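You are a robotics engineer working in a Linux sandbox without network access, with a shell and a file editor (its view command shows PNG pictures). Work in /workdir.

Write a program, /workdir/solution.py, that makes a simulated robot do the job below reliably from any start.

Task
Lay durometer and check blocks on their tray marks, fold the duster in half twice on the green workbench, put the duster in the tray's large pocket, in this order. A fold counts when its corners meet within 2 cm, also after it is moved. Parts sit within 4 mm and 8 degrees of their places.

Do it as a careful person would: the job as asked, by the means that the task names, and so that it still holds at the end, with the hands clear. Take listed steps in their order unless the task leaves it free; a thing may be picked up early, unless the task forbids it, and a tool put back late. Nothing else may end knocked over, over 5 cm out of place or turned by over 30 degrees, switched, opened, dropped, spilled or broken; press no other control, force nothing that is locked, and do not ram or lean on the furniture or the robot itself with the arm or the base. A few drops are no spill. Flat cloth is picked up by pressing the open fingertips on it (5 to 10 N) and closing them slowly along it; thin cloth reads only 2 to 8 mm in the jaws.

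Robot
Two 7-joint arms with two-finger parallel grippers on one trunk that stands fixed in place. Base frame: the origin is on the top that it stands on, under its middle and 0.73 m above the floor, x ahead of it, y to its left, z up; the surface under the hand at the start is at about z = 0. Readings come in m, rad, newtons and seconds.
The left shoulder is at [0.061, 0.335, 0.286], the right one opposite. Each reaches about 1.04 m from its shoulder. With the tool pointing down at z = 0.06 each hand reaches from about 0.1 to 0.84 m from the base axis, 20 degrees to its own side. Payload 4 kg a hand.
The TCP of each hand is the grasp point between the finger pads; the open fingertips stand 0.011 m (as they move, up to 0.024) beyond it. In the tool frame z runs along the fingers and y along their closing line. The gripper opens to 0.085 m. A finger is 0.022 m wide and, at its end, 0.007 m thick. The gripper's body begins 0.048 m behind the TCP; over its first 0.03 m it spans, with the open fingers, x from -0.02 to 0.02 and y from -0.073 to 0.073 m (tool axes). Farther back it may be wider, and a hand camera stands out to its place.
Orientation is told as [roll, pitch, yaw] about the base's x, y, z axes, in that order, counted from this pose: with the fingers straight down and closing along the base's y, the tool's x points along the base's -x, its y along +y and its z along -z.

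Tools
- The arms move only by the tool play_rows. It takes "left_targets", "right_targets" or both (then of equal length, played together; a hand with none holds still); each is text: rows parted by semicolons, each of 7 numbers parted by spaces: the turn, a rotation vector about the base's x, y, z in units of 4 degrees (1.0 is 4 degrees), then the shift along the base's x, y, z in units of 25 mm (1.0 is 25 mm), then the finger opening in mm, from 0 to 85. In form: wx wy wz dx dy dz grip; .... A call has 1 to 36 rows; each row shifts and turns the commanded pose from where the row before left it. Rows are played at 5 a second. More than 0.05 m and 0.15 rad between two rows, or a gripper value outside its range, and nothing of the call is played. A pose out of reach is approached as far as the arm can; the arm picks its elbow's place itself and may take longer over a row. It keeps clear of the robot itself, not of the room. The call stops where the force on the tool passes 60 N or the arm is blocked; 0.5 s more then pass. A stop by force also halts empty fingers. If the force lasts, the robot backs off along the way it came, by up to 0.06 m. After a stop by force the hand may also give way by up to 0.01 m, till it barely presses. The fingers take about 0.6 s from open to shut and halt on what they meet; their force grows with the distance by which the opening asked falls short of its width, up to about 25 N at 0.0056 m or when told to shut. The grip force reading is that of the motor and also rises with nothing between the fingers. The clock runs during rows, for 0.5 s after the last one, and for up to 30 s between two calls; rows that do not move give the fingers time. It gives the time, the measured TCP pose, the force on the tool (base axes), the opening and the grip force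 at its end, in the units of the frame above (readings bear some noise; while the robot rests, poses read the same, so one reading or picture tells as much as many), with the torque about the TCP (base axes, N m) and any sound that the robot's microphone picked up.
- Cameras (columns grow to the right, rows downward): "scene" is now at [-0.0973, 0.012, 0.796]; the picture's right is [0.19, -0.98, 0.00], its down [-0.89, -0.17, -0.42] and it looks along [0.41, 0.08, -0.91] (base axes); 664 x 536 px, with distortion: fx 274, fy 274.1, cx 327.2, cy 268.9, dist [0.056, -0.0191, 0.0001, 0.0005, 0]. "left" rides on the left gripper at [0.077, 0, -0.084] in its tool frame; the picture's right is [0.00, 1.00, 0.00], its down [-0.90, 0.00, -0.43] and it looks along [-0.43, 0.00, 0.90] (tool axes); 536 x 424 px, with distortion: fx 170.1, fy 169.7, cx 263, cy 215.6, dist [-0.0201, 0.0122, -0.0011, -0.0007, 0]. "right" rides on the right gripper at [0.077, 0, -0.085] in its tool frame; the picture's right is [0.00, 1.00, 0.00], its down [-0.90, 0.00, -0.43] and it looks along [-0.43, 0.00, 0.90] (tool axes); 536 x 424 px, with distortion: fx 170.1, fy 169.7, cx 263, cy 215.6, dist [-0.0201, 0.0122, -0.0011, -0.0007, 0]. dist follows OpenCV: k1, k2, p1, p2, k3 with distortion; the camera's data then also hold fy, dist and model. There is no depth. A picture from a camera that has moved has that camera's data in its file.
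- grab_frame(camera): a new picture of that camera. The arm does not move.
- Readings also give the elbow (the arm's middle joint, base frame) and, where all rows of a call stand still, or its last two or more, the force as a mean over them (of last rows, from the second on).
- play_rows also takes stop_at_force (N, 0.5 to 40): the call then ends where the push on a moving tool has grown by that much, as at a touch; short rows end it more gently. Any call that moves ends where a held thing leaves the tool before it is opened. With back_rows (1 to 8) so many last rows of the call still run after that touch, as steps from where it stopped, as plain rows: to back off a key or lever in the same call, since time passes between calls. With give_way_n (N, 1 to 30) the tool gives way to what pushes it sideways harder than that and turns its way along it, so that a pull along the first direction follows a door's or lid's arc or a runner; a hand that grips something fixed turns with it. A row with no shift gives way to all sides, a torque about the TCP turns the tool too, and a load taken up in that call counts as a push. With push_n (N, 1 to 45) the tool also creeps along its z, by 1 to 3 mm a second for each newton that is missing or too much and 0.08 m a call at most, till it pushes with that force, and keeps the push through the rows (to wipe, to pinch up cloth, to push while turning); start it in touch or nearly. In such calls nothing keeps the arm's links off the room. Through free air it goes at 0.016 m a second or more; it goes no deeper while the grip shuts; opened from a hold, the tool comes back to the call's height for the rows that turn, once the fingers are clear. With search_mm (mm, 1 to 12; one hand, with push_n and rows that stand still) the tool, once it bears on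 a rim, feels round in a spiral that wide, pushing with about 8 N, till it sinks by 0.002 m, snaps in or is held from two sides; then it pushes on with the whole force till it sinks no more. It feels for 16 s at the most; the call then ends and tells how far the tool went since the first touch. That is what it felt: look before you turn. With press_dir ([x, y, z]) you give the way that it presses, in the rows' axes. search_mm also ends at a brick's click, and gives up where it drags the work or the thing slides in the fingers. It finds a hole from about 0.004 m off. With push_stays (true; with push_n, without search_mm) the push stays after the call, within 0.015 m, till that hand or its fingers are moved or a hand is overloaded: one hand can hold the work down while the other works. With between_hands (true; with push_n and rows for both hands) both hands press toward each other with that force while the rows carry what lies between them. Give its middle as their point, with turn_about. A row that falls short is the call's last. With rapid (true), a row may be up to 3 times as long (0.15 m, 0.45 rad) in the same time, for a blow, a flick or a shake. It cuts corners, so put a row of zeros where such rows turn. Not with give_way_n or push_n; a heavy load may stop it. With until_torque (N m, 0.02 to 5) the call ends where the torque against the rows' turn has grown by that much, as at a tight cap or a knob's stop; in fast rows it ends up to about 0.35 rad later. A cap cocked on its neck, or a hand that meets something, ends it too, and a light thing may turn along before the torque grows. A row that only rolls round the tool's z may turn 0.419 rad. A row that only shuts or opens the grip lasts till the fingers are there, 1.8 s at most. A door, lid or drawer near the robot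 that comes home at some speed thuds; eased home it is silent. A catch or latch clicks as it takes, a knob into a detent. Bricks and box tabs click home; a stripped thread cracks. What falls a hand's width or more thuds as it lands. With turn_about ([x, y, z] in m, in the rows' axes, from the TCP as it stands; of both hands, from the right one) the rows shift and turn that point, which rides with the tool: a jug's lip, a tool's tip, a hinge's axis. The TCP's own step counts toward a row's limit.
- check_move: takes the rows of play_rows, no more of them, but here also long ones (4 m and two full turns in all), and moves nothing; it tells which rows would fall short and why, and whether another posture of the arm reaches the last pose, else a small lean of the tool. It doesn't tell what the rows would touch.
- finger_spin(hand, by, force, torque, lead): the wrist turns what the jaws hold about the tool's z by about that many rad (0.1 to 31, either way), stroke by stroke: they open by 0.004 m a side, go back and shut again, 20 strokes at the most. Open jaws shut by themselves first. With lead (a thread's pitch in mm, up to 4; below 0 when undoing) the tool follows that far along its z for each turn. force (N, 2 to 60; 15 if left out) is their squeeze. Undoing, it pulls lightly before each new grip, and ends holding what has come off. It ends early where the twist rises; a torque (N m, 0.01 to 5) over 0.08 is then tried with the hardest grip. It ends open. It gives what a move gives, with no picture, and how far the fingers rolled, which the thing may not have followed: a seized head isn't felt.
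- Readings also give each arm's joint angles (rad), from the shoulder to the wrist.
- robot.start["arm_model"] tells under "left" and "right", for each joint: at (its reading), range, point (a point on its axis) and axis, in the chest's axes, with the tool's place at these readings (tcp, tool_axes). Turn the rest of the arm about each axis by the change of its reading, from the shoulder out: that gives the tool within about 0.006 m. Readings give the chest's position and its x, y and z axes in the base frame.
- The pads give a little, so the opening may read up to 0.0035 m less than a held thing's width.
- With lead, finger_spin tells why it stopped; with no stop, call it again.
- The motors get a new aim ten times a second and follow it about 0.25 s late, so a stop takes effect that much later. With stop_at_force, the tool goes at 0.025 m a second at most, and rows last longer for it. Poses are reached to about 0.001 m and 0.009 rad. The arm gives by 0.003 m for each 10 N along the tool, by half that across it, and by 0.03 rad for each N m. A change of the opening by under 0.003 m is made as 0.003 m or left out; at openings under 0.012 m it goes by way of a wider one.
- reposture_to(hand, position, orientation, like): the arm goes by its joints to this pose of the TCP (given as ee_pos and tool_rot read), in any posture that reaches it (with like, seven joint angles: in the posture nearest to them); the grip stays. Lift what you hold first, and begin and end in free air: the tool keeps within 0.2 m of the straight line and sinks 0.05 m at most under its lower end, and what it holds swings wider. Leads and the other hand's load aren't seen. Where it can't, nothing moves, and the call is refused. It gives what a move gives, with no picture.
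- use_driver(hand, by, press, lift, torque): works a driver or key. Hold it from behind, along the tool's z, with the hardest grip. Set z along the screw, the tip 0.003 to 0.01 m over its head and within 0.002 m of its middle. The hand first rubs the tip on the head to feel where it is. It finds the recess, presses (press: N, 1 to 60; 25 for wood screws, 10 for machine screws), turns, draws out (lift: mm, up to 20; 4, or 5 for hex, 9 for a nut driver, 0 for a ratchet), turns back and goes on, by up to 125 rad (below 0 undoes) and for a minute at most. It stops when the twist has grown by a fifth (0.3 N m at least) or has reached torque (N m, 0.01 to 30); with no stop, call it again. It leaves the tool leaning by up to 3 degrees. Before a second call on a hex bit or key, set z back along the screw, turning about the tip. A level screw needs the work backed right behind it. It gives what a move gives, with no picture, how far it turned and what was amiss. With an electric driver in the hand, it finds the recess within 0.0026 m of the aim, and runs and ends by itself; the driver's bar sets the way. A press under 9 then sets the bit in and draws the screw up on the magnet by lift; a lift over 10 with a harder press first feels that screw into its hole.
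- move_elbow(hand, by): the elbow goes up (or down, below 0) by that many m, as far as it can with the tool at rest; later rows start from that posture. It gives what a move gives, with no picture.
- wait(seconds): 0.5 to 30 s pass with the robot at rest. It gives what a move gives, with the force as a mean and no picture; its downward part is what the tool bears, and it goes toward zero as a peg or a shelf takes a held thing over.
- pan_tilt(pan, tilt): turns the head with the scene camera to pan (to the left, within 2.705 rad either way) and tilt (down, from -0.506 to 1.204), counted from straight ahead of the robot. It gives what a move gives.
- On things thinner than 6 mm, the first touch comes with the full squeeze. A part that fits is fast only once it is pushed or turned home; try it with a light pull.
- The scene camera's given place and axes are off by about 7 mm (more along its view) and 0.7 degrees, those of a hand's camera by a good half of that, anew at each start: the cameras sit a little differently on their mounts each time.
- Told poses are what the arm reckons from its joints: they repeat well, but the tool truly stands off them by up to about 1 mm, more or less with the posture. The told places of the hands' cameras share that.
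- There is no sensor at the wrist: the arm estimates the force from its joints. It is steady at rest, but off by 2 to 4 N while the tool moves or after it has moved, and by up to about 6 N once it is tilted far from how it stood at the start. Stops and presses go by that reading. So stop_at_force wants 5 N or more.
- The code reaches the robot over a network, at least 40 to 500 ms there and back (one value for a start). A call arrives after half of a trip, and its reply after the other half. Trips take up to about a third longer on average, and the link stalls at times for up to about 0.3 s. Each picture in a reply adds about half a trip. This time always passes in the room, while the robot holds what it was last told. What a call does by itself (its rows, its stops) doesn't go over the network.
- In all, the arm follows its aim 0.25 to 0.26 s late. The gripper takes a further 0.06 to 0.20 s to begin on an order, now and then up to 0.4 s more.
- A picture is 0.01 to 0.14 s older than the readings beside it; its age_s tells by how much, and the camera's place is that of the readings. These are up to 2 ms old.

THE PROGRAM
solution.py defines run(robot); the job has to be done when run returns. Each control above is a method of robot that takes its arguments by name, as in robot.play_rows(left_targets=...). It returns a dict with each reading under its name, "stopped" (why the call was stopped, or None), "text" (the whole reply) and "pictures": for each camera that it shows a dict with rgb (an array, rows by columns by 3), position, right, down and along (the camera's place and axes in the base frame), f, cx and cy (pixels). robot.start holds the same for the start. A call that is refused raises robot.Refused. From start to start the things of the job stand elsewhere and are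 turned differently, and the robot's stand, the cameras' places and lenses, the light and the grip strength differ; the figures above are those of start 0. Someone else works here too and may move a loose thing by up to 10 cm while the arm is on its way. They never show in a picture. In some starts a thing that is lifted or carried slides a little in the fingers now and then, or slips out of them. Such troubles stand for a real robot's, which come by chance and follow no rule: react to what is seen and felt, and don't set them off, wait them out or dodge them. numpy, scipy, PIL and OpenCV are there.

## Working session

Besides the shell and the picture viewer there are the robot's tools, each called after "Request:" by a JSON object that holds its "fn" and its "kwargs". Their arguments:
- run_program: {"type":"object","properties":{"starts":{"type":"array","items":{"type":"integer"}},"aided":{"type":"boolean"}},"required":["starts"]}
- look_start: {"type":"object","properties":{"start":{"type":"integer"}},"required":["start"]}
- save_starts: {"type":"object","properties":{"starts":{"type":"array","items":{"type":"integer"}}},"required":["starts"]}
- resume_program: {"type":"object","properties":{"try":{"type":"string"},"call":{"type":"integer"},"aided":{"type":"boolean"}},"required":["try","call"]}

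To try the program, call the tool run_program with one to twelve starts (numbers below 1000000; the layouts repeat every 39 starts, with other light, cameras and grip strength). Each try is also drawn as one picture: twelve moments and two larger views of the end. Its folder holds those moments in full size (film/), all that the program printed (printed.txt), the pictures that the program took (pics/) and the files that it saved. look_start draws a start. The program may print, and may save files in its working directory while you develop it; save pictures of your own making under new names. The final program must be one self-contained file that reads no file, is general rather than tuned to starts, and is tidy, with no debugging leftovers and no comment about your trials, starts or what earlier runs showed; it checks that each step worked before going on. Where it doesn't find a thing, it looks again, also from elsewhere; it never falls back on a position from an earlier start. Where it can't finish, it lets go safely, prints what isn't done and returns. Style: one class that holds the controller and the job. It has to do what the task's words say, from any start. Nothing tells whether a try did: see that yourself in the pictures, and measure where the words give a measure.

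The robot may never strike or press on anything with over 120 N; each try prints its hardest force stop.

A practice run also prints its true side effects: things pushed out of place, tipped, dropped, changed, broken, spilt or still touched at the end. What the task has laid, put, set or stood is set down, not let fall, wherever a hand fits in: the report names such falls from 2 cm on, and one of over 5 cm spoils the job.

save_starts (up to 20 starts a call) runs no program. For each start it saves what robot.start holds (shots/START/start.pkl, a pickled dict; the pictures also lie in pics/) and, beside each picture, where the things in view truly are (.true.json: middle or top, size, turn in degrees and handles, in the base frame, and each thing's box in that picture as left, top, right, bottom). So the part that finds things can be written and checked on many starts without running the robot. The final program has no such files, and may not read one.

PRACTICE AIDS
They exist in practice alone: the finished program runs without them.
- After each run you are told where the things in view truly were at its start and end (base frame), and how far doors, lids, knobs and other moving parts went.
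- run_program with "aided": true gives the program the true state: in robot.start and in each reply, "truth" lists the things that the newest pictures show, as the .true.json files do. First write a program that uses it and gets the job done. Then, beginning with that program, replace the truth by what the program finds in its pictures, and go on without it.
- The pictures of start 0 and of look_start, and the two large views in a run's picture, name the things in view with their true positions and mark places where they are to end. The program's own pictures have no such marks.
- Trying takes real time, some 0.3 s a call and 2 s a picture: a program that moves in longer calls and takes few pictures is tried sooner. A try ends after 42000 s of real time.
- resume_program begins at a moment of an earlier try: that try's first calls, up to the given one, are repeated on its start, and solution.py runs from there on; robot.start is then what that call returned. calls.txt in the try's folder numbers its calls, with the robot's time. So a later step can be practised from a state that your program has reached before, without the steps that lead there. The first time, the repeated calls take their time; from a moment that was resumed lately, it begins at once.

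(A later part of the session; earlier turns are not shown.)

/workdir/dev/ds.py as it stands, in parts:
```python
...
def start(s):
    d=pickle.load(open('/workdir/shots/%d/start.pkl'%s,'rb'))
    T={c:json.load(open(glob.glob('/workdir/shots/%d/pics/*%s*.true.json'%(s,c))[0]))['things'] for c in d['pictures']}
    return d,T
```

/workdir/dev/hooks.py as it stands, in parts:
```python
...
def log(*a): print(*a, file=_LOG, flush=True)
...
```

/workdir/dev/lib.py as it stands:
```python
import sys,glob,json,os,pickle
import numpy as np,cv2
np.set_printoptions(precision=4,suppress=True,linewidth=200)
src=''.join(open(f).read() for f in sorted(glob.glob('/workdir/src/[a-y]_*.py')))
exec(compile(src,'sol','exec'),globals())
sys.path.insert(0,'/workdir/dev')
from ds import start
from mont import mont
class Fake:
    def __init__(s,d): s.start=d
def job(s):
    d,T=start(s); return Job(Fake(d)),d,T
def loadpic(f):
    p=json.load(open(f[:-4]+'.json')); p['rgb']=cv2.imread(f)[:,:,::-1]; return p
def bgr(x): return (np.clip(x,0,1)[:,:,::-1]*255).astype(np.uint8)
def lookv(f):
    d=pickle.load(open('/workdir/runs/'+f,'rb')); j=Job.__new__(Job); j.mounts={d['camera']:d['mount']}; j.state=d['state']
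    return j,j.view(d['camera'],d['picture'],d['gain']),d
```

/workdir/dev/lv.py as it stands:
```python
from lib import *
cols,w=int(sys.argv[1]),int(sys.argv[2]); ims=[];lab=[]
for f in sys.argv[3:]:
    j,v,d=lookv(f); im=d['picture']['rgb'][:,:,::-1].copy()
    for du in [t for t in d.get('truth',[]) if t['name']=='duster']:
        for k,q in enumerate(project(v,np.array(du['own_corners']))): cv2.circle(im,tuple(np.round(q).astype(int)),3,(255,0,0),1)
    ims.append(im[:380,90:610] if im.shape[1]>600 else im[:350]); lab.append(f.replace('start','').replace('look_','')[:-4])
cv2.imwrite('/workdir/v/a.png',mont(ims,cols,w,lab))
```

```bash
cd /workdir; cat > dev/pl.sh <<'E'
#!/bin/bash
# pl.sh run start... : parts part of the log
r=$1; shift
for s in "$@"; do echo "== $s"; sed '/PARTS DONE/,$d' /workdir/runs/${r}_start$s/log.txt | grep -v 'reposture\|calibrate' | sed -E 's/ -> None *$/ -/' | grep -v "${X:-zzz}" | head -${N:-60} | cut -c1-${W:-190}; done
E
chmod +x dev/pl.sh; N=34 dev/pl.sh 046 40; N=30 dev/pl.sh 046 43; N=22 dev/pl.sh 046 58
```

```text
== 40
27 part [view8 durometer P(204.6 -283.3 a0.0 z0)] -> P(224.5 -271.0 a-126.1 z0) err [ 0.5 -3. ] yaw -1.1 z 0.012 tilt 0
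27 search [durometer] -> P(224.5 -271.0 a-126.1 z0) 
31 part [view9 durometer P(224.5 -271.0 a-126.1 z0)] -> P(223.5 -270.0 a-124.9 z0) err [-0.5 -2. ] yaw 0.1 z 0.012 tilt 0
37 pick [durometer P(224.5 -271.0 a-126.1 z0) 0] -> [H(r d -0.36 0.0) False] w 0.026
46 lower [H(r d -0.36 0.0) [0.43, 0.12] 0.0000 3.8810] -> 0.0002 
48 hand_over [H(r d -0.36 0.0)] -
54 part [view10 durometer P(430.0 120.0 a222.4 z0)] -> P(431.0 122.9 a-139.4 z0) err [0.  0.9] yaw -2.4 z 0.012 tilt 0
61 pick [durometer P(430.0 120.0 a222.4 z0) 0] SETBACK it is not in the fingers 
65 part [view12 durometer P(409.6 105.8 a0.0 z0)] -> P(430.0 119.5 a-139.7 z0) err [-0.   1.5] yaw -1.7 z 0.012 tilt 0
65 search [durometer] -> P(430.0 119.5 a-139.7 z0) 
66 part [view13 durometer P(430.0 119.5 a-139.7 z0)] -> P(429.9 119.4 a-139.5 z0) err [-0.1  1.4] yaw -1.5 z 0.012 tilt 0
72 pick [durometer P(430.0 119.5 a-139.7 z0) 0] -> [H(l d 0.00 0.0) True] w 0.026
77 mark [view14 durometer [0.517, 0.289]] -> P(517.2 290.3 a89.3 z11) held rel [-10.9   0.1] z -0.0146 yaw 0.9 tilt 0
82 lower [H(l d 0.00 0.0) [0.517, 0.29] 0.0110 1.5580] -> 0.0110 touch
84 insert [H(l d 0.00 0.0)] -
85 part [view15 durometer P(517.2 290.3 a89.3 z11)] -> P(517.2 291.4 a88.8 z11) err [0.2 0.4] yaw -1.2 z 0.023 tilt 0
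85 seated [durometer] -> True 
85 lay [durometer] -
93 part [view17 yellow P(470.2 -279.6 a0.0 z0)] -> P(483.3 -279.6 a12.7 z0) err [0.3 1.4] yaw -0.3 z 0.01 tilt 0
93 search [yellow] -> P(483.3 -279.6 a12.7 z0) 
111 part [view23 yellow P(483.3 -279.6 a12.7 z0)] -> P(484.5 -281.4 a12.0 z0) err [ 1.5 -0.4] yaw -1.0 z 0.01 tilt 0
117 pick [yellow P(483.3 -279.6 a12.7 z0) 0] -> [H(r y 0.00 1.6) False] w 0.0288
125 lower [H(r y 0.00 1.6) [0.55, 0.03] 0.0000 5.3328] -> 0.0003 
127 hand_over [H(r y 0.00 1.6)] -
132 part [view24 yellow P(550.0 30.0 a395.5 z0)] -> P(549.4 30.6 a35.5 z0) err [-0.6  0.6] yaw -0.5 z 0.01 tilt 0
138 pick [yellow P(550.0 30.0 a395.5 z0) 0] -> [H(l y 0.00 0.0) True] w 0.0283
  SHORT t 141.4 stopped in row 14 (left hand): the force on the tool passed its limit at 61 N (the readings are from after the stop); the commanded pose is now the measured one []
    left miss [ 0.008 -0.123 -0.    -0.313 -0.003 -0.009] aim [ 0.519  0.442  0.075  1.558 -0.     0.   ] [-0.154, 0.677, -0.26, 1.752, 0.239, 0.735, 1.667]
141 insert [H(l y 0.00 0.0)] SETBACK the hand did not get there 
144 hand_over [H(l y 0.00 0.0)] SETBACK it is not in the fingers 
149 part [view26 yellow P(551.5 304.3 a0.0 z17)] -> P(544.4 296.9 a67.7 z17) err [0.4 0.9] yaw -1.3 z 0.036 tilt 22
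149 search [yellow] -> P(544.4 296.9 a67.7 z17) 
153 part [view27 yellow P(544.4 296.9 a67.7 z17)] -> P(545.6 297.0 a69.5 z17) err [1.6 1. ] yaw 0.5 z 0.036 tilt 22
156 pick [yellow P(544.4 296.9 a67.7 z17) 0] SETBACK the fingers met something 
== 43
26 part [view8 durometer P(429.5 -249.2 a0.0 z0)] -> P(402.5 -266.3 a8.5 z0) err [-0.5  1.7] yaw 0.5 z 0.012 tilt 0
27 part [view9 durometer P(402.5 -266.3 a8.5 z0)] -> P(401.8 -267.0 a9.3 z0) err [-1.2  1. ] yaw 1.3 z 0.012 tilt 0
27 search [durometer] -> P(401.8 -267.0 a9.3 z0) 
31 part [view10 durometer P(401.8 -267.0 a9.3 z0)] -> P(402.6 -270.7 a8.3 z0) err [-0.4 -2.7] yaw 0.3 z 0.012 tilt 0
37 pick [durometer P(401.8 -267.0 a9.3 z0) 0] -> [H(r d 0.00 -3.1) False] w 0.0259
44 lower [H(r d 0.00 -3.1) [0.43, 0.03] 0.0000 3.6715] -> -0.0002 touch
46 hand_over [H(r d 0.00 -3.1)] -
56 part [view11 durometer P(430.0 30.0 a30.4 z0)] -> P(417.5 180.1 a90.4 z0) err [-13.5 149.1] yaw 60.4 z 0.012 tilt 0
59 part [view12 durometer P(417.5 180.1 a90.4 z17)] -
59 pick [durometer P(430.0 30.0 a30.4 z0) 0] SETBACK it was lost from sight 
61 part [view14 durometer P(450.2 53.8 a0.0 z0)] -> P(418.8 181.7 a92.6 z0) err [-12.2 150.7] yaw 62.6 z 0.012 tilt 0
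63 part [view15 durometer P(418.8 181.7 a92.6 z17)] -
69 part [view17 durometer P(454.6 38.0 a0.0 z0)] -> P(418.4 181.0 a93.0 z0) err [-12.6 150. ] yaw 63.0 z 0.012 tilt 0
71 part [view18 durometer P(418.4 181.0 a93.0 z17)] -
77 part [view20 durometer P(450.0 53.7 a0.0 z0)] -> P(418.4 181.5 a92.3 z0) err [-12.6 150.5] yaw 62.3 z 0.012 tilt 0
79 part [view21 durometer P(418.4 181.5 a92.3 z17)] -> P(432.4 48.1 a28.1 z17) err [ 1.4 17.1] yaw -1.9 z 0.012 tilt 0
81 part [view22 durometer P(432.4 48.1 a28.1 z0)] -> P(417.4 181.3 a91.1 z0) err [-13.6 150.3] yaw 61.1 z 0.012 tilt 0
100 part [view31 durometer P(422.4 190.1 a0.0 z17)] -
100 search [durometer] SETBACK it was not found 
103 part [view33 durometer P(449.9 53.7 a0.0 z0)] -> P(430.6 31.1 a30.9 z0) err [-0.4  0.1] yaw 0.9 z 0.012 tilt 0
104 part [view34 durometer P(430.6 31.1 a30.9 z0)] -> P(430.7 31.7 a31.3 z0) err [-0.3  0.7] yaw 1.3 z 0.012 tilt 0
104 search [durometer] -> P(430.7 31.7 a31.3 z0) 
107 part [view35 durometer P(430.7 31.7 a31.3 z0)] -> P(420.5 179.7 a82.4 z0) err [-10.5 148.7] yaw 52.4 z 0.012 tilt 0
109 part [view36 durometer P(420.5 179.7 a82.4 z17)] -
109 pick [durometer P(430.7 31.7 a31.3 z0) 1] SETBACK it was lost from sight 
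112 part [view38 durometer P(449.9 53.7 a0.0 z0)] -> P(419.0 181.3 a91.3 z0) err [-12.  150.3] yaw 61.3 z 0.012 tilt 0
114 part [view39 durometer P(419.0 181.3 a91.3 z17)] -
124 part [view41 durometer P(454.4 36.5 a0.0 z0)] -> P(418.6 180.6 a92.9 z0) err [-12.4 149.6] yaw 62.9 z 0.012 tilt 0
126 part [view42 durometer P(418.6 180.6 a92.9 z17)] -
132 part [view44 durometer P(450.0 54.0 a0.0 z0)] -> P(418.3 181.8 a92.1 z0) err [-12.7 150.8] yaw 62.1 z 0.012 tilt 0
== 58
21 part [view8 durometer P(437.2 -248.4 a0.0 z0)] -> P(438.0 -247.6 a131.8 z0) err [-1.   4.4] yaw -0.2 z 0.012 tilt 0
21 search [durometer] -> P(438.0 -247.6 a131.8 z0) 
27 part [view9 durometer P(438.0 -247.6 a131.8 z0)] -> P(439.4 -252.5 a130.9 z0) err [ 0.4 -0.5] yaw -1.1 z 0.012 tilt 0
34 pick [durometer P(438.0 -247.6 a131.8 z0) 0] -> [H(l d 0.00 0.0) True] w 0.026
  SHORT t 36.2 stopped in row 10 (left hand): the held thing left the tool; the commanded pose is now the measured one []
    left miss [-0.019 -0.358 -0.001  0.273 -0.004  0.001] aim [ 0.467  0.367  0.068  1.58  -0.    -0.   ] [0.74, 0.73, 0.084, 1.63, -0.084, 0.785, 0.672]
36 insert [H(l d 0.00 0.0)] SETBACK it is not in the fingers 
40 part [view11 durometer P(446.4 -71.3 a0.0 z0)] -
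49 part [view14 durometer P(446.3 -71.5 a0.0 z0)] -
57 part [view16 durometer P(431.2 -40.8 a0.0 z0)] -> P(443.2 -78.6 a114.5 z0) err [-0.8  2.4] yaw 0.5 z 0.024 tilt 14
59 part [view17 durometer P(443.2 -78.6 a114.5 z0)] -
64 part [view19 durometer P(445.0 -71.6 a0.0 z0)] -
88 part [view25 durometer P(431.8 -26.5 a0.0 z0)] -
91 part [view27 durometer P(467.4 289.8 a0.0 z17)] -
91 search [durometer] SETBACK it was not found 
96 part [view29 durometer P(446.2 -71.5 a0.0 z0)] -
100 part [view30 durometer P(528.4 443.9 a0.0 z0)] -
106 part [view32 durometer P(438.1 -41.4 a0.0 z0)] -
110 part [view34 durometer P(446.6 -71.5 a0.0 z0)] -
119 part [view37 durometer P(446.3 -71.5 a0.0 z0)] -
141 part [view43 durometer P(431.8 -33.2 a0.0 z0)] -
145 part [view45 durometer P(467.4 289.8 a0.0 z17)] -
```

```bash
cd /workdir; X='mark \|seated\|lay \|lower' N=200 dev/pl.sh 046 55 | tail -n +12 | head -40 | cut -c1-170; cd dev; python3 lv.py 3 500 046_start40/look_026.pkl 046_start43/look_011.pkl 046_start58/look_011.pkl 046_start58/look_016.pkl 046_start55/look_050.pkl 046_start55/look_047.pkl
```

```text
76 pick [yellow P(440.6 -333.5 a144.7 z0) 0] SETBACK it is not in the fingers 
79 part [view22 yellow P(490.0 -294.8 a0.0 z0)] -> P(481.5 -286.8 a145.4 z0) err [0.5 0.2] yaw 0.4 z 0.01 tilt 0
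79 search [yellow] -> P(481.5 -286.8 a145.4 z0) 
81 part [view23 yellow P(481.5 -286.8 a145.4 z0)] -> P(481.2 -286.8 a145.6 z0) err [0.2 0.2] yaw 0.6 z 0.01 tilt 0
87 pick [yellow P(481.5 -286.8 a145.4 z0) 0] -> [H(r y 0.00 -3.1) False] w 0.0287
95 hand_over [H(r y 0.00 -3.1)] -
100 part [view24 yellow P(490.0 30.0 a146.4 z0)] -> P(488.0 30.6 a145.7 z0) err [-1.   0.6] yaw -0.3 z 0.01 tilt 0
106 pick [yellow P(490.0 30.0 a146.4 z0) 0] -> [H(l y 0.00 0.0) True] w 0.0287
118 insert [H(l y 0.00 0.0)] -
119 part [view26 yellow P(466.6 315.3 a89.9 z11)] -> P(466.5 315.8 a89.9 z11) err [-0.5 -0.2] yaw -0.1 z 0.021 tilt 0
122 part [view28 red P(311.8 -269.8 a0.0 z0)] -> P(304.8 -264.1 a24.2 z0) err [ 0.8 -0.1] yaw 0.2 z 0.01 tilt 0
122 search [red] -> P(304.8 -264.1 a24.2 z0) 
128 part [view29 red P(304.8 -264.1 a24.2 z0)] -> P(303.6 -263.5 a24.1 z0) err [-0.4  0.5] yaw 0.1 z 0.01 tilt 0
134 pick [red P(304.8 -264.1 a24.2 z0) 0] -> [H(l r 0.00 0.0) True] w 0.0287
147 insert [H(l r 0.00 0.0)] -
148 part [view31 red P(466.4 353.6 a89.8 z11)] -> P(466.4 354.1 a90.0 z11) err [-0.6  0.1] yaw -0.0 z 0.021 tilt 0
153 part [view33 blue P(158.5 -270.9 a0.0 z0)] -> P(153.0 -265.2 a-48.6 z0) err [ 1.  -0.2] yaw 0.4 z 0.01 tilt 0
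153 search [blue] -> P(153.0 -265.2 a-48.6 z0) 
158 part [view34 blue P(153.0 -265.2 a-48.6 z0)] -> P(153.6 -265.1 a-48.9 z0) err [ 1.6 -0.1] yaw 0.1 z 0.01 tilt 0
165 pick [blue P(153.0 -265.2 a-48.6 z0) 0] -> [H(r b -0.50 1.6) False] w 0.0287
  SHORT t 167.6 stopped in row 12 (right hand): the held thing left the tool; the commanded pose is now the measured one []
    right miss [-0.011 -0.03   0.    -0.089 -0.004  0.046] aim [ 0.249 -0.022  0.073  4.808 -0.498 -0.048] [0.93, 0.771, -0.375, 1.782, 0.44, 1.171, 0.021]
168 hand_over [H(r b -0.50 1.6)] SETBACK it is not in the fingers 
174 part [view36 blue P(237.9 -79.3 a0.0 z0)] -> P(225.7 -77.4 a23.4 z0 TIP1.25) err [ 0.7 -3.4] yaw 14.4 z 0.015 tilt 90
174 search [blue] -> P(225.7 -77.4 a23.4 z0 TIP1.25) 
178 part [view37 blue P(225.7 -77.4 a23.4 z0 TIP1.25)] -> P(224.8 -73.4 a-66.3 z0 TIP0.87) err [-0.2  0.6] yaw -75.3 z 0.015 tilt 90
183 part [view38 blue P(224.8 -73.4 a-66.3 z0 TIP0.87)] -> P(225.9 -73.7 a-66.1 z0 TIP0.87) err [0.9 0.3] yaw -75.1 z 0.015 tilt 90
189 pick [blue P(225.7 -77.4 a23.4 z0 TIP1.25) 0] -> [H(r b 0.00 0.0) False] w 0.0287
199 hand_over [H(r b 0.00 0.0)] -
202 part [view39 blue P(280.0 30.0 a373.7 z0 TIP0.87)] -> P(290.0 33.3 a373.3 z0 TIP1.25) err [1.  0.3] yaw 179.3 z 0.01 tilt 180
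203 part [view40 blue P(290.0 33.3 a373.3 z0 TIP1.25)] -> P(290.1 33.6 a373.8 z0 TIP1.25) err [1.1 0.6] yaw 179.8 z 0.01 tilt 180
210 pick [blue P(280.0 30.0 a373.7 z0 TIP0.87) 0] -> [H(r b -0.38 0.0) False] w 0.0287
219 hand_over [H(r b -0.38 0.0)] -
221 part [view41 blue P(310.0 90.0 a368.6 z0 TIP1.25)] -> P(312.0 90.6 a367.6 z0 TIP1.25) err [-4.  -0.4] yaw -89.4 z 0.015 tilt 90
228 pick [blue P(310.0 90.0 a368.6 z0 TIP1.25) 0] -> [H(r b -0.38 0.0) False] w 0.0287
237 hand_over [H(r b -0.38 0.0)] -
239 part [view42 blue P(310.0 90.0 a368.6 z0 TIP1.25)] -> P(317.7 91.4 a8.4 z0) err [0.7 0.4] yaw -0.6 z 0.01 tilt 0
246 part [view43 blue P(317.7 91.4 a8.4 z0)] -> P(316.8 91.9 a8.0 z0) err [-0.2  0.9] yaw -1.0 z 0.01 tilt 0
252 pick [blue P(310.0 90.0 a368.6 z0 TIP1.25) 0] -> [H(l b 0.00 0.0) True] w 0.0287
  SHORT t 254.9 stopped in row 14 (left hand): the held thing left the tool; the commanded pose is now the measured one []
```

View /workdir/v/a.png

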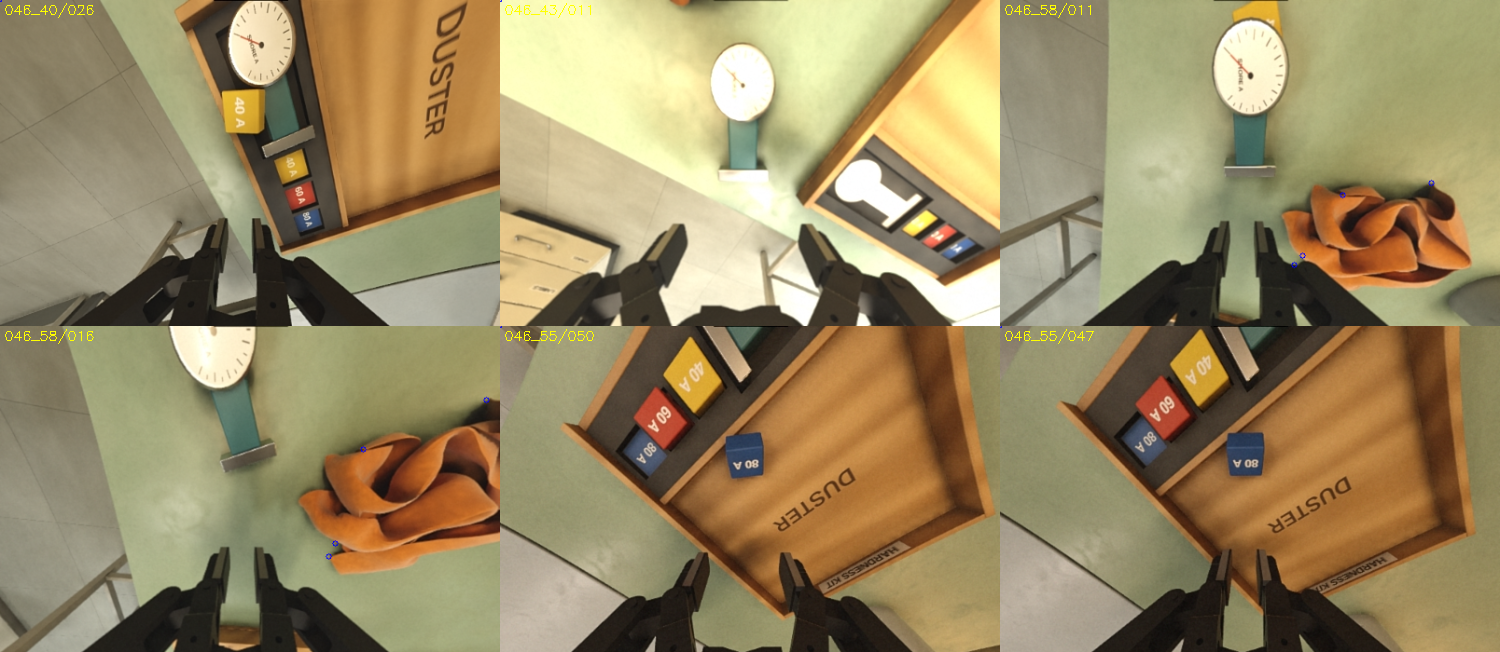

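```bash
cd /workdir; for s in 11 36 39 40 46 48 55 57 58; do echo "== $s"; sed '/PARTS DONE/,$d' runs/046_start$s/log.txt | awk '/ pick .*-> /{p=$1" "$3" "$(NF-6)" "$(NF-3)" w"$NF} /SHORT/{sub(/; the commanded.*/,""); sub(/\(the readings.*/,""); s=$0; getline; sub(/\] \[.*/,""); print "  [" p "]" s $0; want=1} /SETBACK/&&!/met something/{print "     " substr($0,1,110); want=1} / part .*err/&&want{print "        -> " substr($0,index($0,"->"),120); want=0}' | cut -c1-230 | head -24; done; echo; grep -h "held rel" runs/046_start*/log.txt | sed -E 's/.*mark \[view[0-9]+ (\w).*held rel/\1/' | tr '\n' ';' | cut -c1-2500
```

```text
== 11
  [122 [red [H(l 0.0) w0.0288]  SHORT t 125.4 stopped in row 13 (left hand): the held thing left the tool    left miss [ 0.004 -0.295  0.    -0.676 -0.006  0.004] aim [ 0.466  0.531  0.074  1.573 -0.    -0.   
     125 insert [H(l r 0.00 0.0)] SETBACK it is not in the fingers 
        -> -> P(470.2 174.7 a44.7 z0) err [0.2 0.7] yaw -0.3 z 0.01 tilt 0
== 36
  [88 [yellow [H(r 1.6) w0.0291]  SHORT t 91.8 stopped in row 16 (right hand): the held thing left the tool    right miss [ 0.057 -0.185 -0.    -0.009 -0.002 -0.003] aim [ 0.432 -0.094  0.071  1.978  0.239  0.103
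     92 hand_over [H(r y -0.26 1.6)] SETBACK it is not in the fingers 
        -> -> P(503.3 -331.1 a-157.4 z0) err [-7.7  1.9] yaw -0.4 z 0.01 tilt 0
  [173 [red [H(l 0.0) w0.0288]  SHORT t 173.8 stopped in row 4 (left hand): the held thing left the tool    left miss [-0.032 -0.272  0.     1.506 -0.007 -0.002] aim [ 0.466  0.23   0.074  1.571 -0.     0.   
     174 insert [H(l r 0.00 0.0)] SETBACK it is not in the fingers 
        -> -> P(429.6 -77.3 a-171.4 z0) err [-0.4 -0.3] yaw -0.4 z 0.01 tilt 0
== 39
     29 pick [durometer P(497.8 -389.4 a-128.2 z0) 0] SETBACK it is not in the fingers 
        -> -> P(410.3 -380.5 a-125.2 z0) err [-0.7  0.5] yaw 0.8 z 0.012 tilt 0
  [42 [durometer [H(r 0.0) w0.0261]  SHORT t 43.8 stopped in row 5 (right hand): the held thing left the tool    right miss [-0.066 -0.389  0.043  0.258 -0.005  0.001] aim [ 0.511  0.083  0.069  3.839  0.    -0.   
     44 hand_over [H(r d 0.00 0.0)] SETBACK it is not in the fingers 
        -> -> P(428.1 -373.7 a-89.0 z0) err [0.1 0.3] yaw 1.0 z 0.012 tilt 0
  [201 [blue [H(r -1.6) w0.0287]  SHORT t 202.2 stopped in row 5 (right hand): the held thing left the tool    right miss [-0.02  -0.194 -0.     0.014 -0.007  0.005] aim [ 0.55   0.03   0.069  3.433  0.    -0.   
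     202 hand_over [H(r b 0.00 -1.6)] SETBACK it is not in the fingers 
        -> -> P(510.2 -227.6 a117.3 z0) err [1.2 1.4] yaw -0.7 z 0.01 tilt 0
== 40
     61 pick [durometer P(430.0 120.0 a222.4 z0) 0] SETBACK it is not in the fingers 
        -> -> P(430.0 119.5 a-139.7 z0) err [-0.   1.5] yaw -1.7 z 0.012 tilt 0
  [138 [yellow [H(l 0.0) w0.0283]  SHORT t 141.4 stopped in row 14 (left hand): the force on the tool passed its limit at 61 N     left miss [ 0.008 -0.123 -0.    -0.313 -0.003 -0.009] aim [ 0.519  0.442  0.075  1.558 -0.     0.  
     141 insert [H(l y 0.00 0.0)] SETBACK the hand did not get there 
     144 hand_over [H(l y 0.00 0.0)] SETBACK it is not in the fingers 
        -> -> P(544.4 296.9 a67.7 z17) err [0.4 0.9] yaw -1.3 z 0.036 tilt 22
     300 lay [yellow] SETBACK the yellow is not on its mark 
== 46
     31 pick [durometer P(424.9 -370.6 a-93.0 z0) 0] SETBACK it is not in the fingers 
        -> -> P(499.4 -382.7 a-93.5 z0) err [1.4 8.3] yaw 0.5 z 0.012 tilt 0
  [41 [durometer [H(r 0.0) w0.0258]  SHORT t 42.8 stopped in row 6 (right hand): the held thing left the tool    right miss [ 0.216 -0.351 -0.     0.983  0.001 -0.003] aim [ 0.179  0.059  0.069  3.247  0.    -0.   
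     43 hand_over [H(r d 0.00 0.0)] SETBACK it is not in the fingers 
        -> -> P(452.0 -330.1 a-109.3 z0) err [2.  7.9] yaw 0.7 z 0.012 tilt 0
  [172 [red [H(l 0.0) w0.0293]  SHORT t 178.2 stopped in row 1 (left hand): the held thing left the tool    left miss [-0.    -0.     0.016 -0.005 -0.002 -0.001] aim [ 0.516  0.405  0.057  1.571 -0.    -0.   
     178 lower [H(l r 0.00 0.0) [0.516, 0.404] 0.0110 1.5712] SETBACK it is not in the fingers 
     178 insert [H(l r 0.00 0.0)] SETBACK it is not in the fingers 
        -> -> P(515.9 419.4 a89.8 z17) err [-1.1 -2.6] yaw -0.2 z 0.029 tilt 0
== 48
  [51 [durometer [H(l 0.0) w0.0259]  SHORT t 74.6 None ["right hand out of reach, approached as far as the arm can: row 1 (row 1: the arm would meet the robot's body; short by 0.002 m and 0.122 rad)"]    right miss [ 0.111  0.1   
        -> -> P(140.0 -300.4 a-69.0 z0) err [ 1.  -0.4] yaw 3.0 z 0.01 tilt 0
  [82 [yellow [H(r 1.6) w0.0292]  SHORT t 83.9 stopped in row 5 (right hand): the held thing left the tool    right miss [-0.194 -0.197 -0.     1.26  -0.648  0.345] aim [ 0.404 -0.039  0.072  2.024  0.557  0.272
     84 hand_over [H(r y -0.62 1.6)] SETBACK it is not in the fingers 
        -> -> P(175.4 -278.9 a-60.6 z0) err [ 0.4 -2.9] yaw 0.4 z 0.01 tilt 0
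  [133 [yellow [H(l 0.0) w0.0288]  SHORT t 139.7 stopped in row 1 (left hand): the held thing left the tool    left miss [ 0.001 -0.001  0.017 -0.001  0.003  0.   ] aim [ 0.416  0.366  0.058  1.574 -0.    -0.   
     140 lower [H(l y 0.00 0.0) [0.416, 0.366] 0.0110 1.5743] SETBACK it is not in the fingers 
     140 insert [H(l y 0.00 0.0)] SETBACK it is not in the fingers 
        -> -> P(416.5 374.2 a-90.2 z17) err [-1.5 -2.8] yaw 179.8 z 0.028 tilt 36
  [195 [yellow [H(l 0.0) w0.0292]  SHORT t 200.3 stopped in row 2 (left hand): the held thing left the tool    left miss [-0.    -0.001 -0.    -0.003 -0.    -0.003] aim [ 0.416  0.366  0.074  1.573 -0.    -0.   
     202 lower [H(l y 0.00 0.0) [0.416, 0.366] 0.0110 1.5725] SETBACK it is not in the fingers 
     202 insert [H(l y 0.00 0.0)] SETBACK it is not in the fingers 
        -> -> P(415.5 407.6 a-0.1 z17 TIP1.25) err [-0.5 -0.4] yaw -88.1 z 0.026 tilt 20
     265 insert [H(l y 0.00 0.0)] SETBACK it does not go into its recess 
        -> -> P(429.6 150.8 a88.3 z0) err [-1.4  0.8] yaw 0.3 z 0.01 tilt 0
  [336 [blue [H(l 0.0) w0.0288]  SHORT t 340.1 stopped in row 16 (left hand): the held thing left the tool    left miss [-0.006 -0.298  0.    -0.846 -0.001 -0.006] aim [ 0.419  0.521  0.074  1.57  -0.     0.   
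     340 insert [H(l b 0.00 0.0)] SETBACK it is not in the fingers 
        -> -> P(410.2 157.4 a44.1 z0) err [-0.8  1.4] yaw 0.1 z 0.01 tilt 0
== 55
     76 pick [yellow P(440.6 -333.5 a144.7 z0) 0] SETBACK it is not in the fingers 
        -> -> P(481.5 -286.8 a145.4 z0) err [0.5 0.2] yaw 0.4 z 0.01 tilt 0
  [165 [blue [H(r 1.6) w0.0287]  SHORT t 167.6 stopped in row 12 (right hand): the held thing left the tool    right miss [-0.011 -0.03   0.    -0.089 -0.004  0.046] aim [ 0.249 -0.022  0.073  4.808 -0.498 -0.048
     168 hand_over [H(r b -0.50 1.6)] SETBACK it is not in the fingers 
        -> -> P(225.7 -77.4 a23.4 z0 TIP1.25) err [ 0.7 -3.4] yaw 14.4 z 0.015 tilt 90
  [252 [blue [H(l 0.0) w0.0287]  SHORT t 254.9 stopped in row 14 (left hand): the held thing left the tool    left miss [-0.032 -0.083 -0.    -0.26  -0.002 -0.001] aim [ 0.467  0.469  0.075  1.567 -0.     0.   
     255 insert [H(l b 0.00 0.0)] SETBACK it is not in the fingers 
        -> -> P(404.5 320.3 a-33.4 z17 TIP1.25) err [ 0.5 -0.7] yaw -88.4 z 0.025 tilt 37
     417 lay [blue] SETBACK the blue is not on its mark 
== 57
  [33 [durometer [H(l 0.0) w0.0259]  SHORT t 53.9 None ["right hand out of reach, approached as far as the arm can: row 4 (row 4: the arm would meet the robot's body; short by 0.017 m and 0.087 rad)"]    right miss [ 0.128  0.045 
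        -> -> P(169.5 -322.1 a-90.7 z0) err [-3.5 -1.1] yaw 1.3 z 0.01 tilt 0
  [33 [durometer [H(l 0.0) w0.0259]  SHORT t 55.3 None ["right hand out of reach, approached as far as the arm can: row 1 (row 1: the arm would meet the robot's body; short by 0.004 m and 0.122 rad)"]    right miss [-0.054  0.037 
     55 pick [yellow P(168.5 -322.6 a-92.5 z0) 0] SETBACK the hand does not get to it 
        -> -> P(168.5 -322.6 a-91.5 z0) err [-4.5 -1.6] yaw 0.5 z 0.01 tilt 0
  [33 [durometer [H(l 0.0) w0.0259]  SHORT t 65.5 None ["right hand out of reach, approached as far as the arm can: row 4 (row 4: the arm would meet the robot's body; short by 0.024 m and 0.122 rad)"]    right miss [ 0.127  0.055 
        -> -> P(170.2 -322.6 a-91.4 z0) err [-2.8 -1.6] yaw 0.6 z 0.01 tilt 0
  [33 [durometer [H(l 0.0) w0.0259]  SHORT t 66.4 None ["right hand out of reach, approached as far as the arm can: row 1 (row 1: the arm would meet the robot's body; short by 0.006 m and 0.14 rad)"]    right miss [-0.054  0.046  
     66 pick [yellow P(168.5 -322.6 a-91.5 z0) 0] SETBACK the hand does not get to it 
        -> -> P(168.2 -322.4 a-90.8 z0) err [-4.8 -1.4] yaw 1.2 z 0.01 tilt 0
  [77 [yellow [H(r -3.1) w0.029]  SHORT t 80.4 None ["right hand out of reach, approached as far as the arm can: row 14 (row 14: the arm would meet the robot's body; short by 0.017 m and 0.087 rad)"]    right miss [-0.032 -0.152 -
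     80 hand_over [H(r y 0.82 -3.1)] SETBACK the hand did not get there 
  [77 [yellow [H(r -3.1) w0.029]  SHORT t 83.2 None ["right hand out of reach, approached as far as the arm can: row 3 (row 3: the arm would meet the robot's body; short by 0.021 m and 0.087 rad)"]    right miss [-0.03  -0.129 -0.
     83 hand_over [H(r y 0.82 -3.1)] SETBACK the hand did not get there 
        -> -> P(187.8 -133.2 a-19.4 z0) err [-0.2 -0.2] yaw 0.6 z 0.01 tilt 0
== 58
  [34 [durometer [H(l 0.0) w0.026]  SHORT t 36.2 stopped in row 10 (left hand): the held thing left the tool    left miss [-0.019 -0.358 -0.001  0.273 -0.004  0.001] aim [ 0.467  0.367  0.068  1.58  -0.    -0.   
     36 insert [H(l d 0.00 0.0)] SETBACK it is not in the fingers 
        -> -> P(443.2 -78.6 a114.5 z0) err [-0.8  2.4] yaw 0.5 z 0.024 tilt 14
     91 search [durometer] SETBACK it was not found 
     145 search [durometer] SETBACK it was not found 
     193 search [durometer] SETBACK it was not found 
     240 search [durometer] SETBACK it was not found 
     287 search [durometer] SETBACK it was not found 
     340 search [durometer] SETBACK it was not found 
     387 search [durometer] SETBACK it was not found 
     435 search [durometer] SETBACK it was not found 
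     482 search [durometer] SETBACK it was not found 
     530 search [durometer] SETBACK it was not found 
     577 search [durometer] SETBACK it was not found 
     624 search [durometer] SETBACK it was not found 
     676 search [durometer] SETBACK it was not found 
     723 search [durometer] SETBACK it was not found 
     770 search [durometer] SETBACK it was not found 
     770 lay [durometer] SETBACK the durometer is not on its mark 

d [-11.9  -0.7] z -0.0159 yaw 0.1 tilt 2;y [-1.2 -0.2] z -0.0230 yaw 0.3 tilt 1;r [-0.1 -0.6] z -0.0229 yaw -0.5 tilt 1;b [ 0.3 -0.2] z -0.0219 yaw 0.3 tilt 1;d [-10.5  -0.3] z -0.0155 yaw -0.1 tilt 0;y [-0.8 -0.1] z -0.0225 yaw -0.3 tilt 1;r [-1.4 -0.4] z -0.0218 yaw -0.0 tilt 1;b [-0.5 -0.4] z -0.0221 yaw -0.1 tilt 0;d [-11.3   0.1] z -0.0148 yaw 0.4 tilt 0;y [-0.2 -0.1] z -0.0218 yaw 0.5 tilt 1;r [ 1.8 -0.7] z -0.0243 yaw -0.0 tilt 1;b [-0.9 -0.6] z -0.0225 yaw -0.1 tilt 0;d [-10.9   0.1] z -0.0146 yaw 0.9 tilt 0;d [-11.9  -0.6] z -0.0152 yaw 0.7 tilt 0;y [-1.5 -1. ] z -0.0221 yaw -0.5 tilt 0;r [-1.7 -0.5] z -0.0251 yaw -0.1 tilt 1;r [-0.3 -0.8] z -0.0269 yaw -0.2 tilt 0;b [-1.  -0.3] z -0.0224 yaw -0.0 tilt 0;d [-13.7  -1.1] z -0.0166 yaw -0.3 tilt 5;y [ 0. -1.] z -0.0220 yaw -0.2 tilt 0;y [-1.1 -0.9] z -0.0219 yaw -0.3 tilt 2;y [-0.5 -0.6] z -0.0266 yaw -0.1 tilt 2;y [-0.1 -0.3] z -0.0214 yaw 0.4 tilt 0;r [-1.5 -0.8] z -0.0201 yaw -0.1 tilt 1;b [-0.2 -0.9] z -0.0228 yaw 0.1 tilt 0;d [-11.    0.4] z -0.0155 yaw 0.2 tilt 0;y [-1.  -0.4] z -0.0220 yaw 0.1 tilt 0;r [-0.3 -0.1] z -0.0219 yaw -0.0 tilt 0;b [-0.4  0.1] z -0.0222 yaw -0.2 tilt 1;d [-10.6  -0.7] z -0.0169 yaw -0.3 tilt 3;y [-0.9 -0.7] z -0.0223 yaw -0.1 tilt 0;r [ 0.1 -0.6] z -0.0222 yaw 0.2 tilt 1;d [-13.3  -0.3] z -0.0145 yaw -0.3 tilt 0;y [-2.5 -0.2] z -0.0217 yaw 0.2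 tilt 0;r [-1.1 -0.9] z -0.0227 yaw -0.2 tilt 1;b [-0.4  0.4] z -0.0230 yaw 179.9 tilt 0;d [-9.  -0.1] z -0.0143 yaw 0.7 tilt 0;y [-0.8  0.5] z -0.0220 yaw 179.7 tilt 1;r [-0.2  0.1] z -0.0215 yaw 180.1 tilt 0;b [-1.1  0.4] z -0.0221 yaw -0.1 tilt 0;
```

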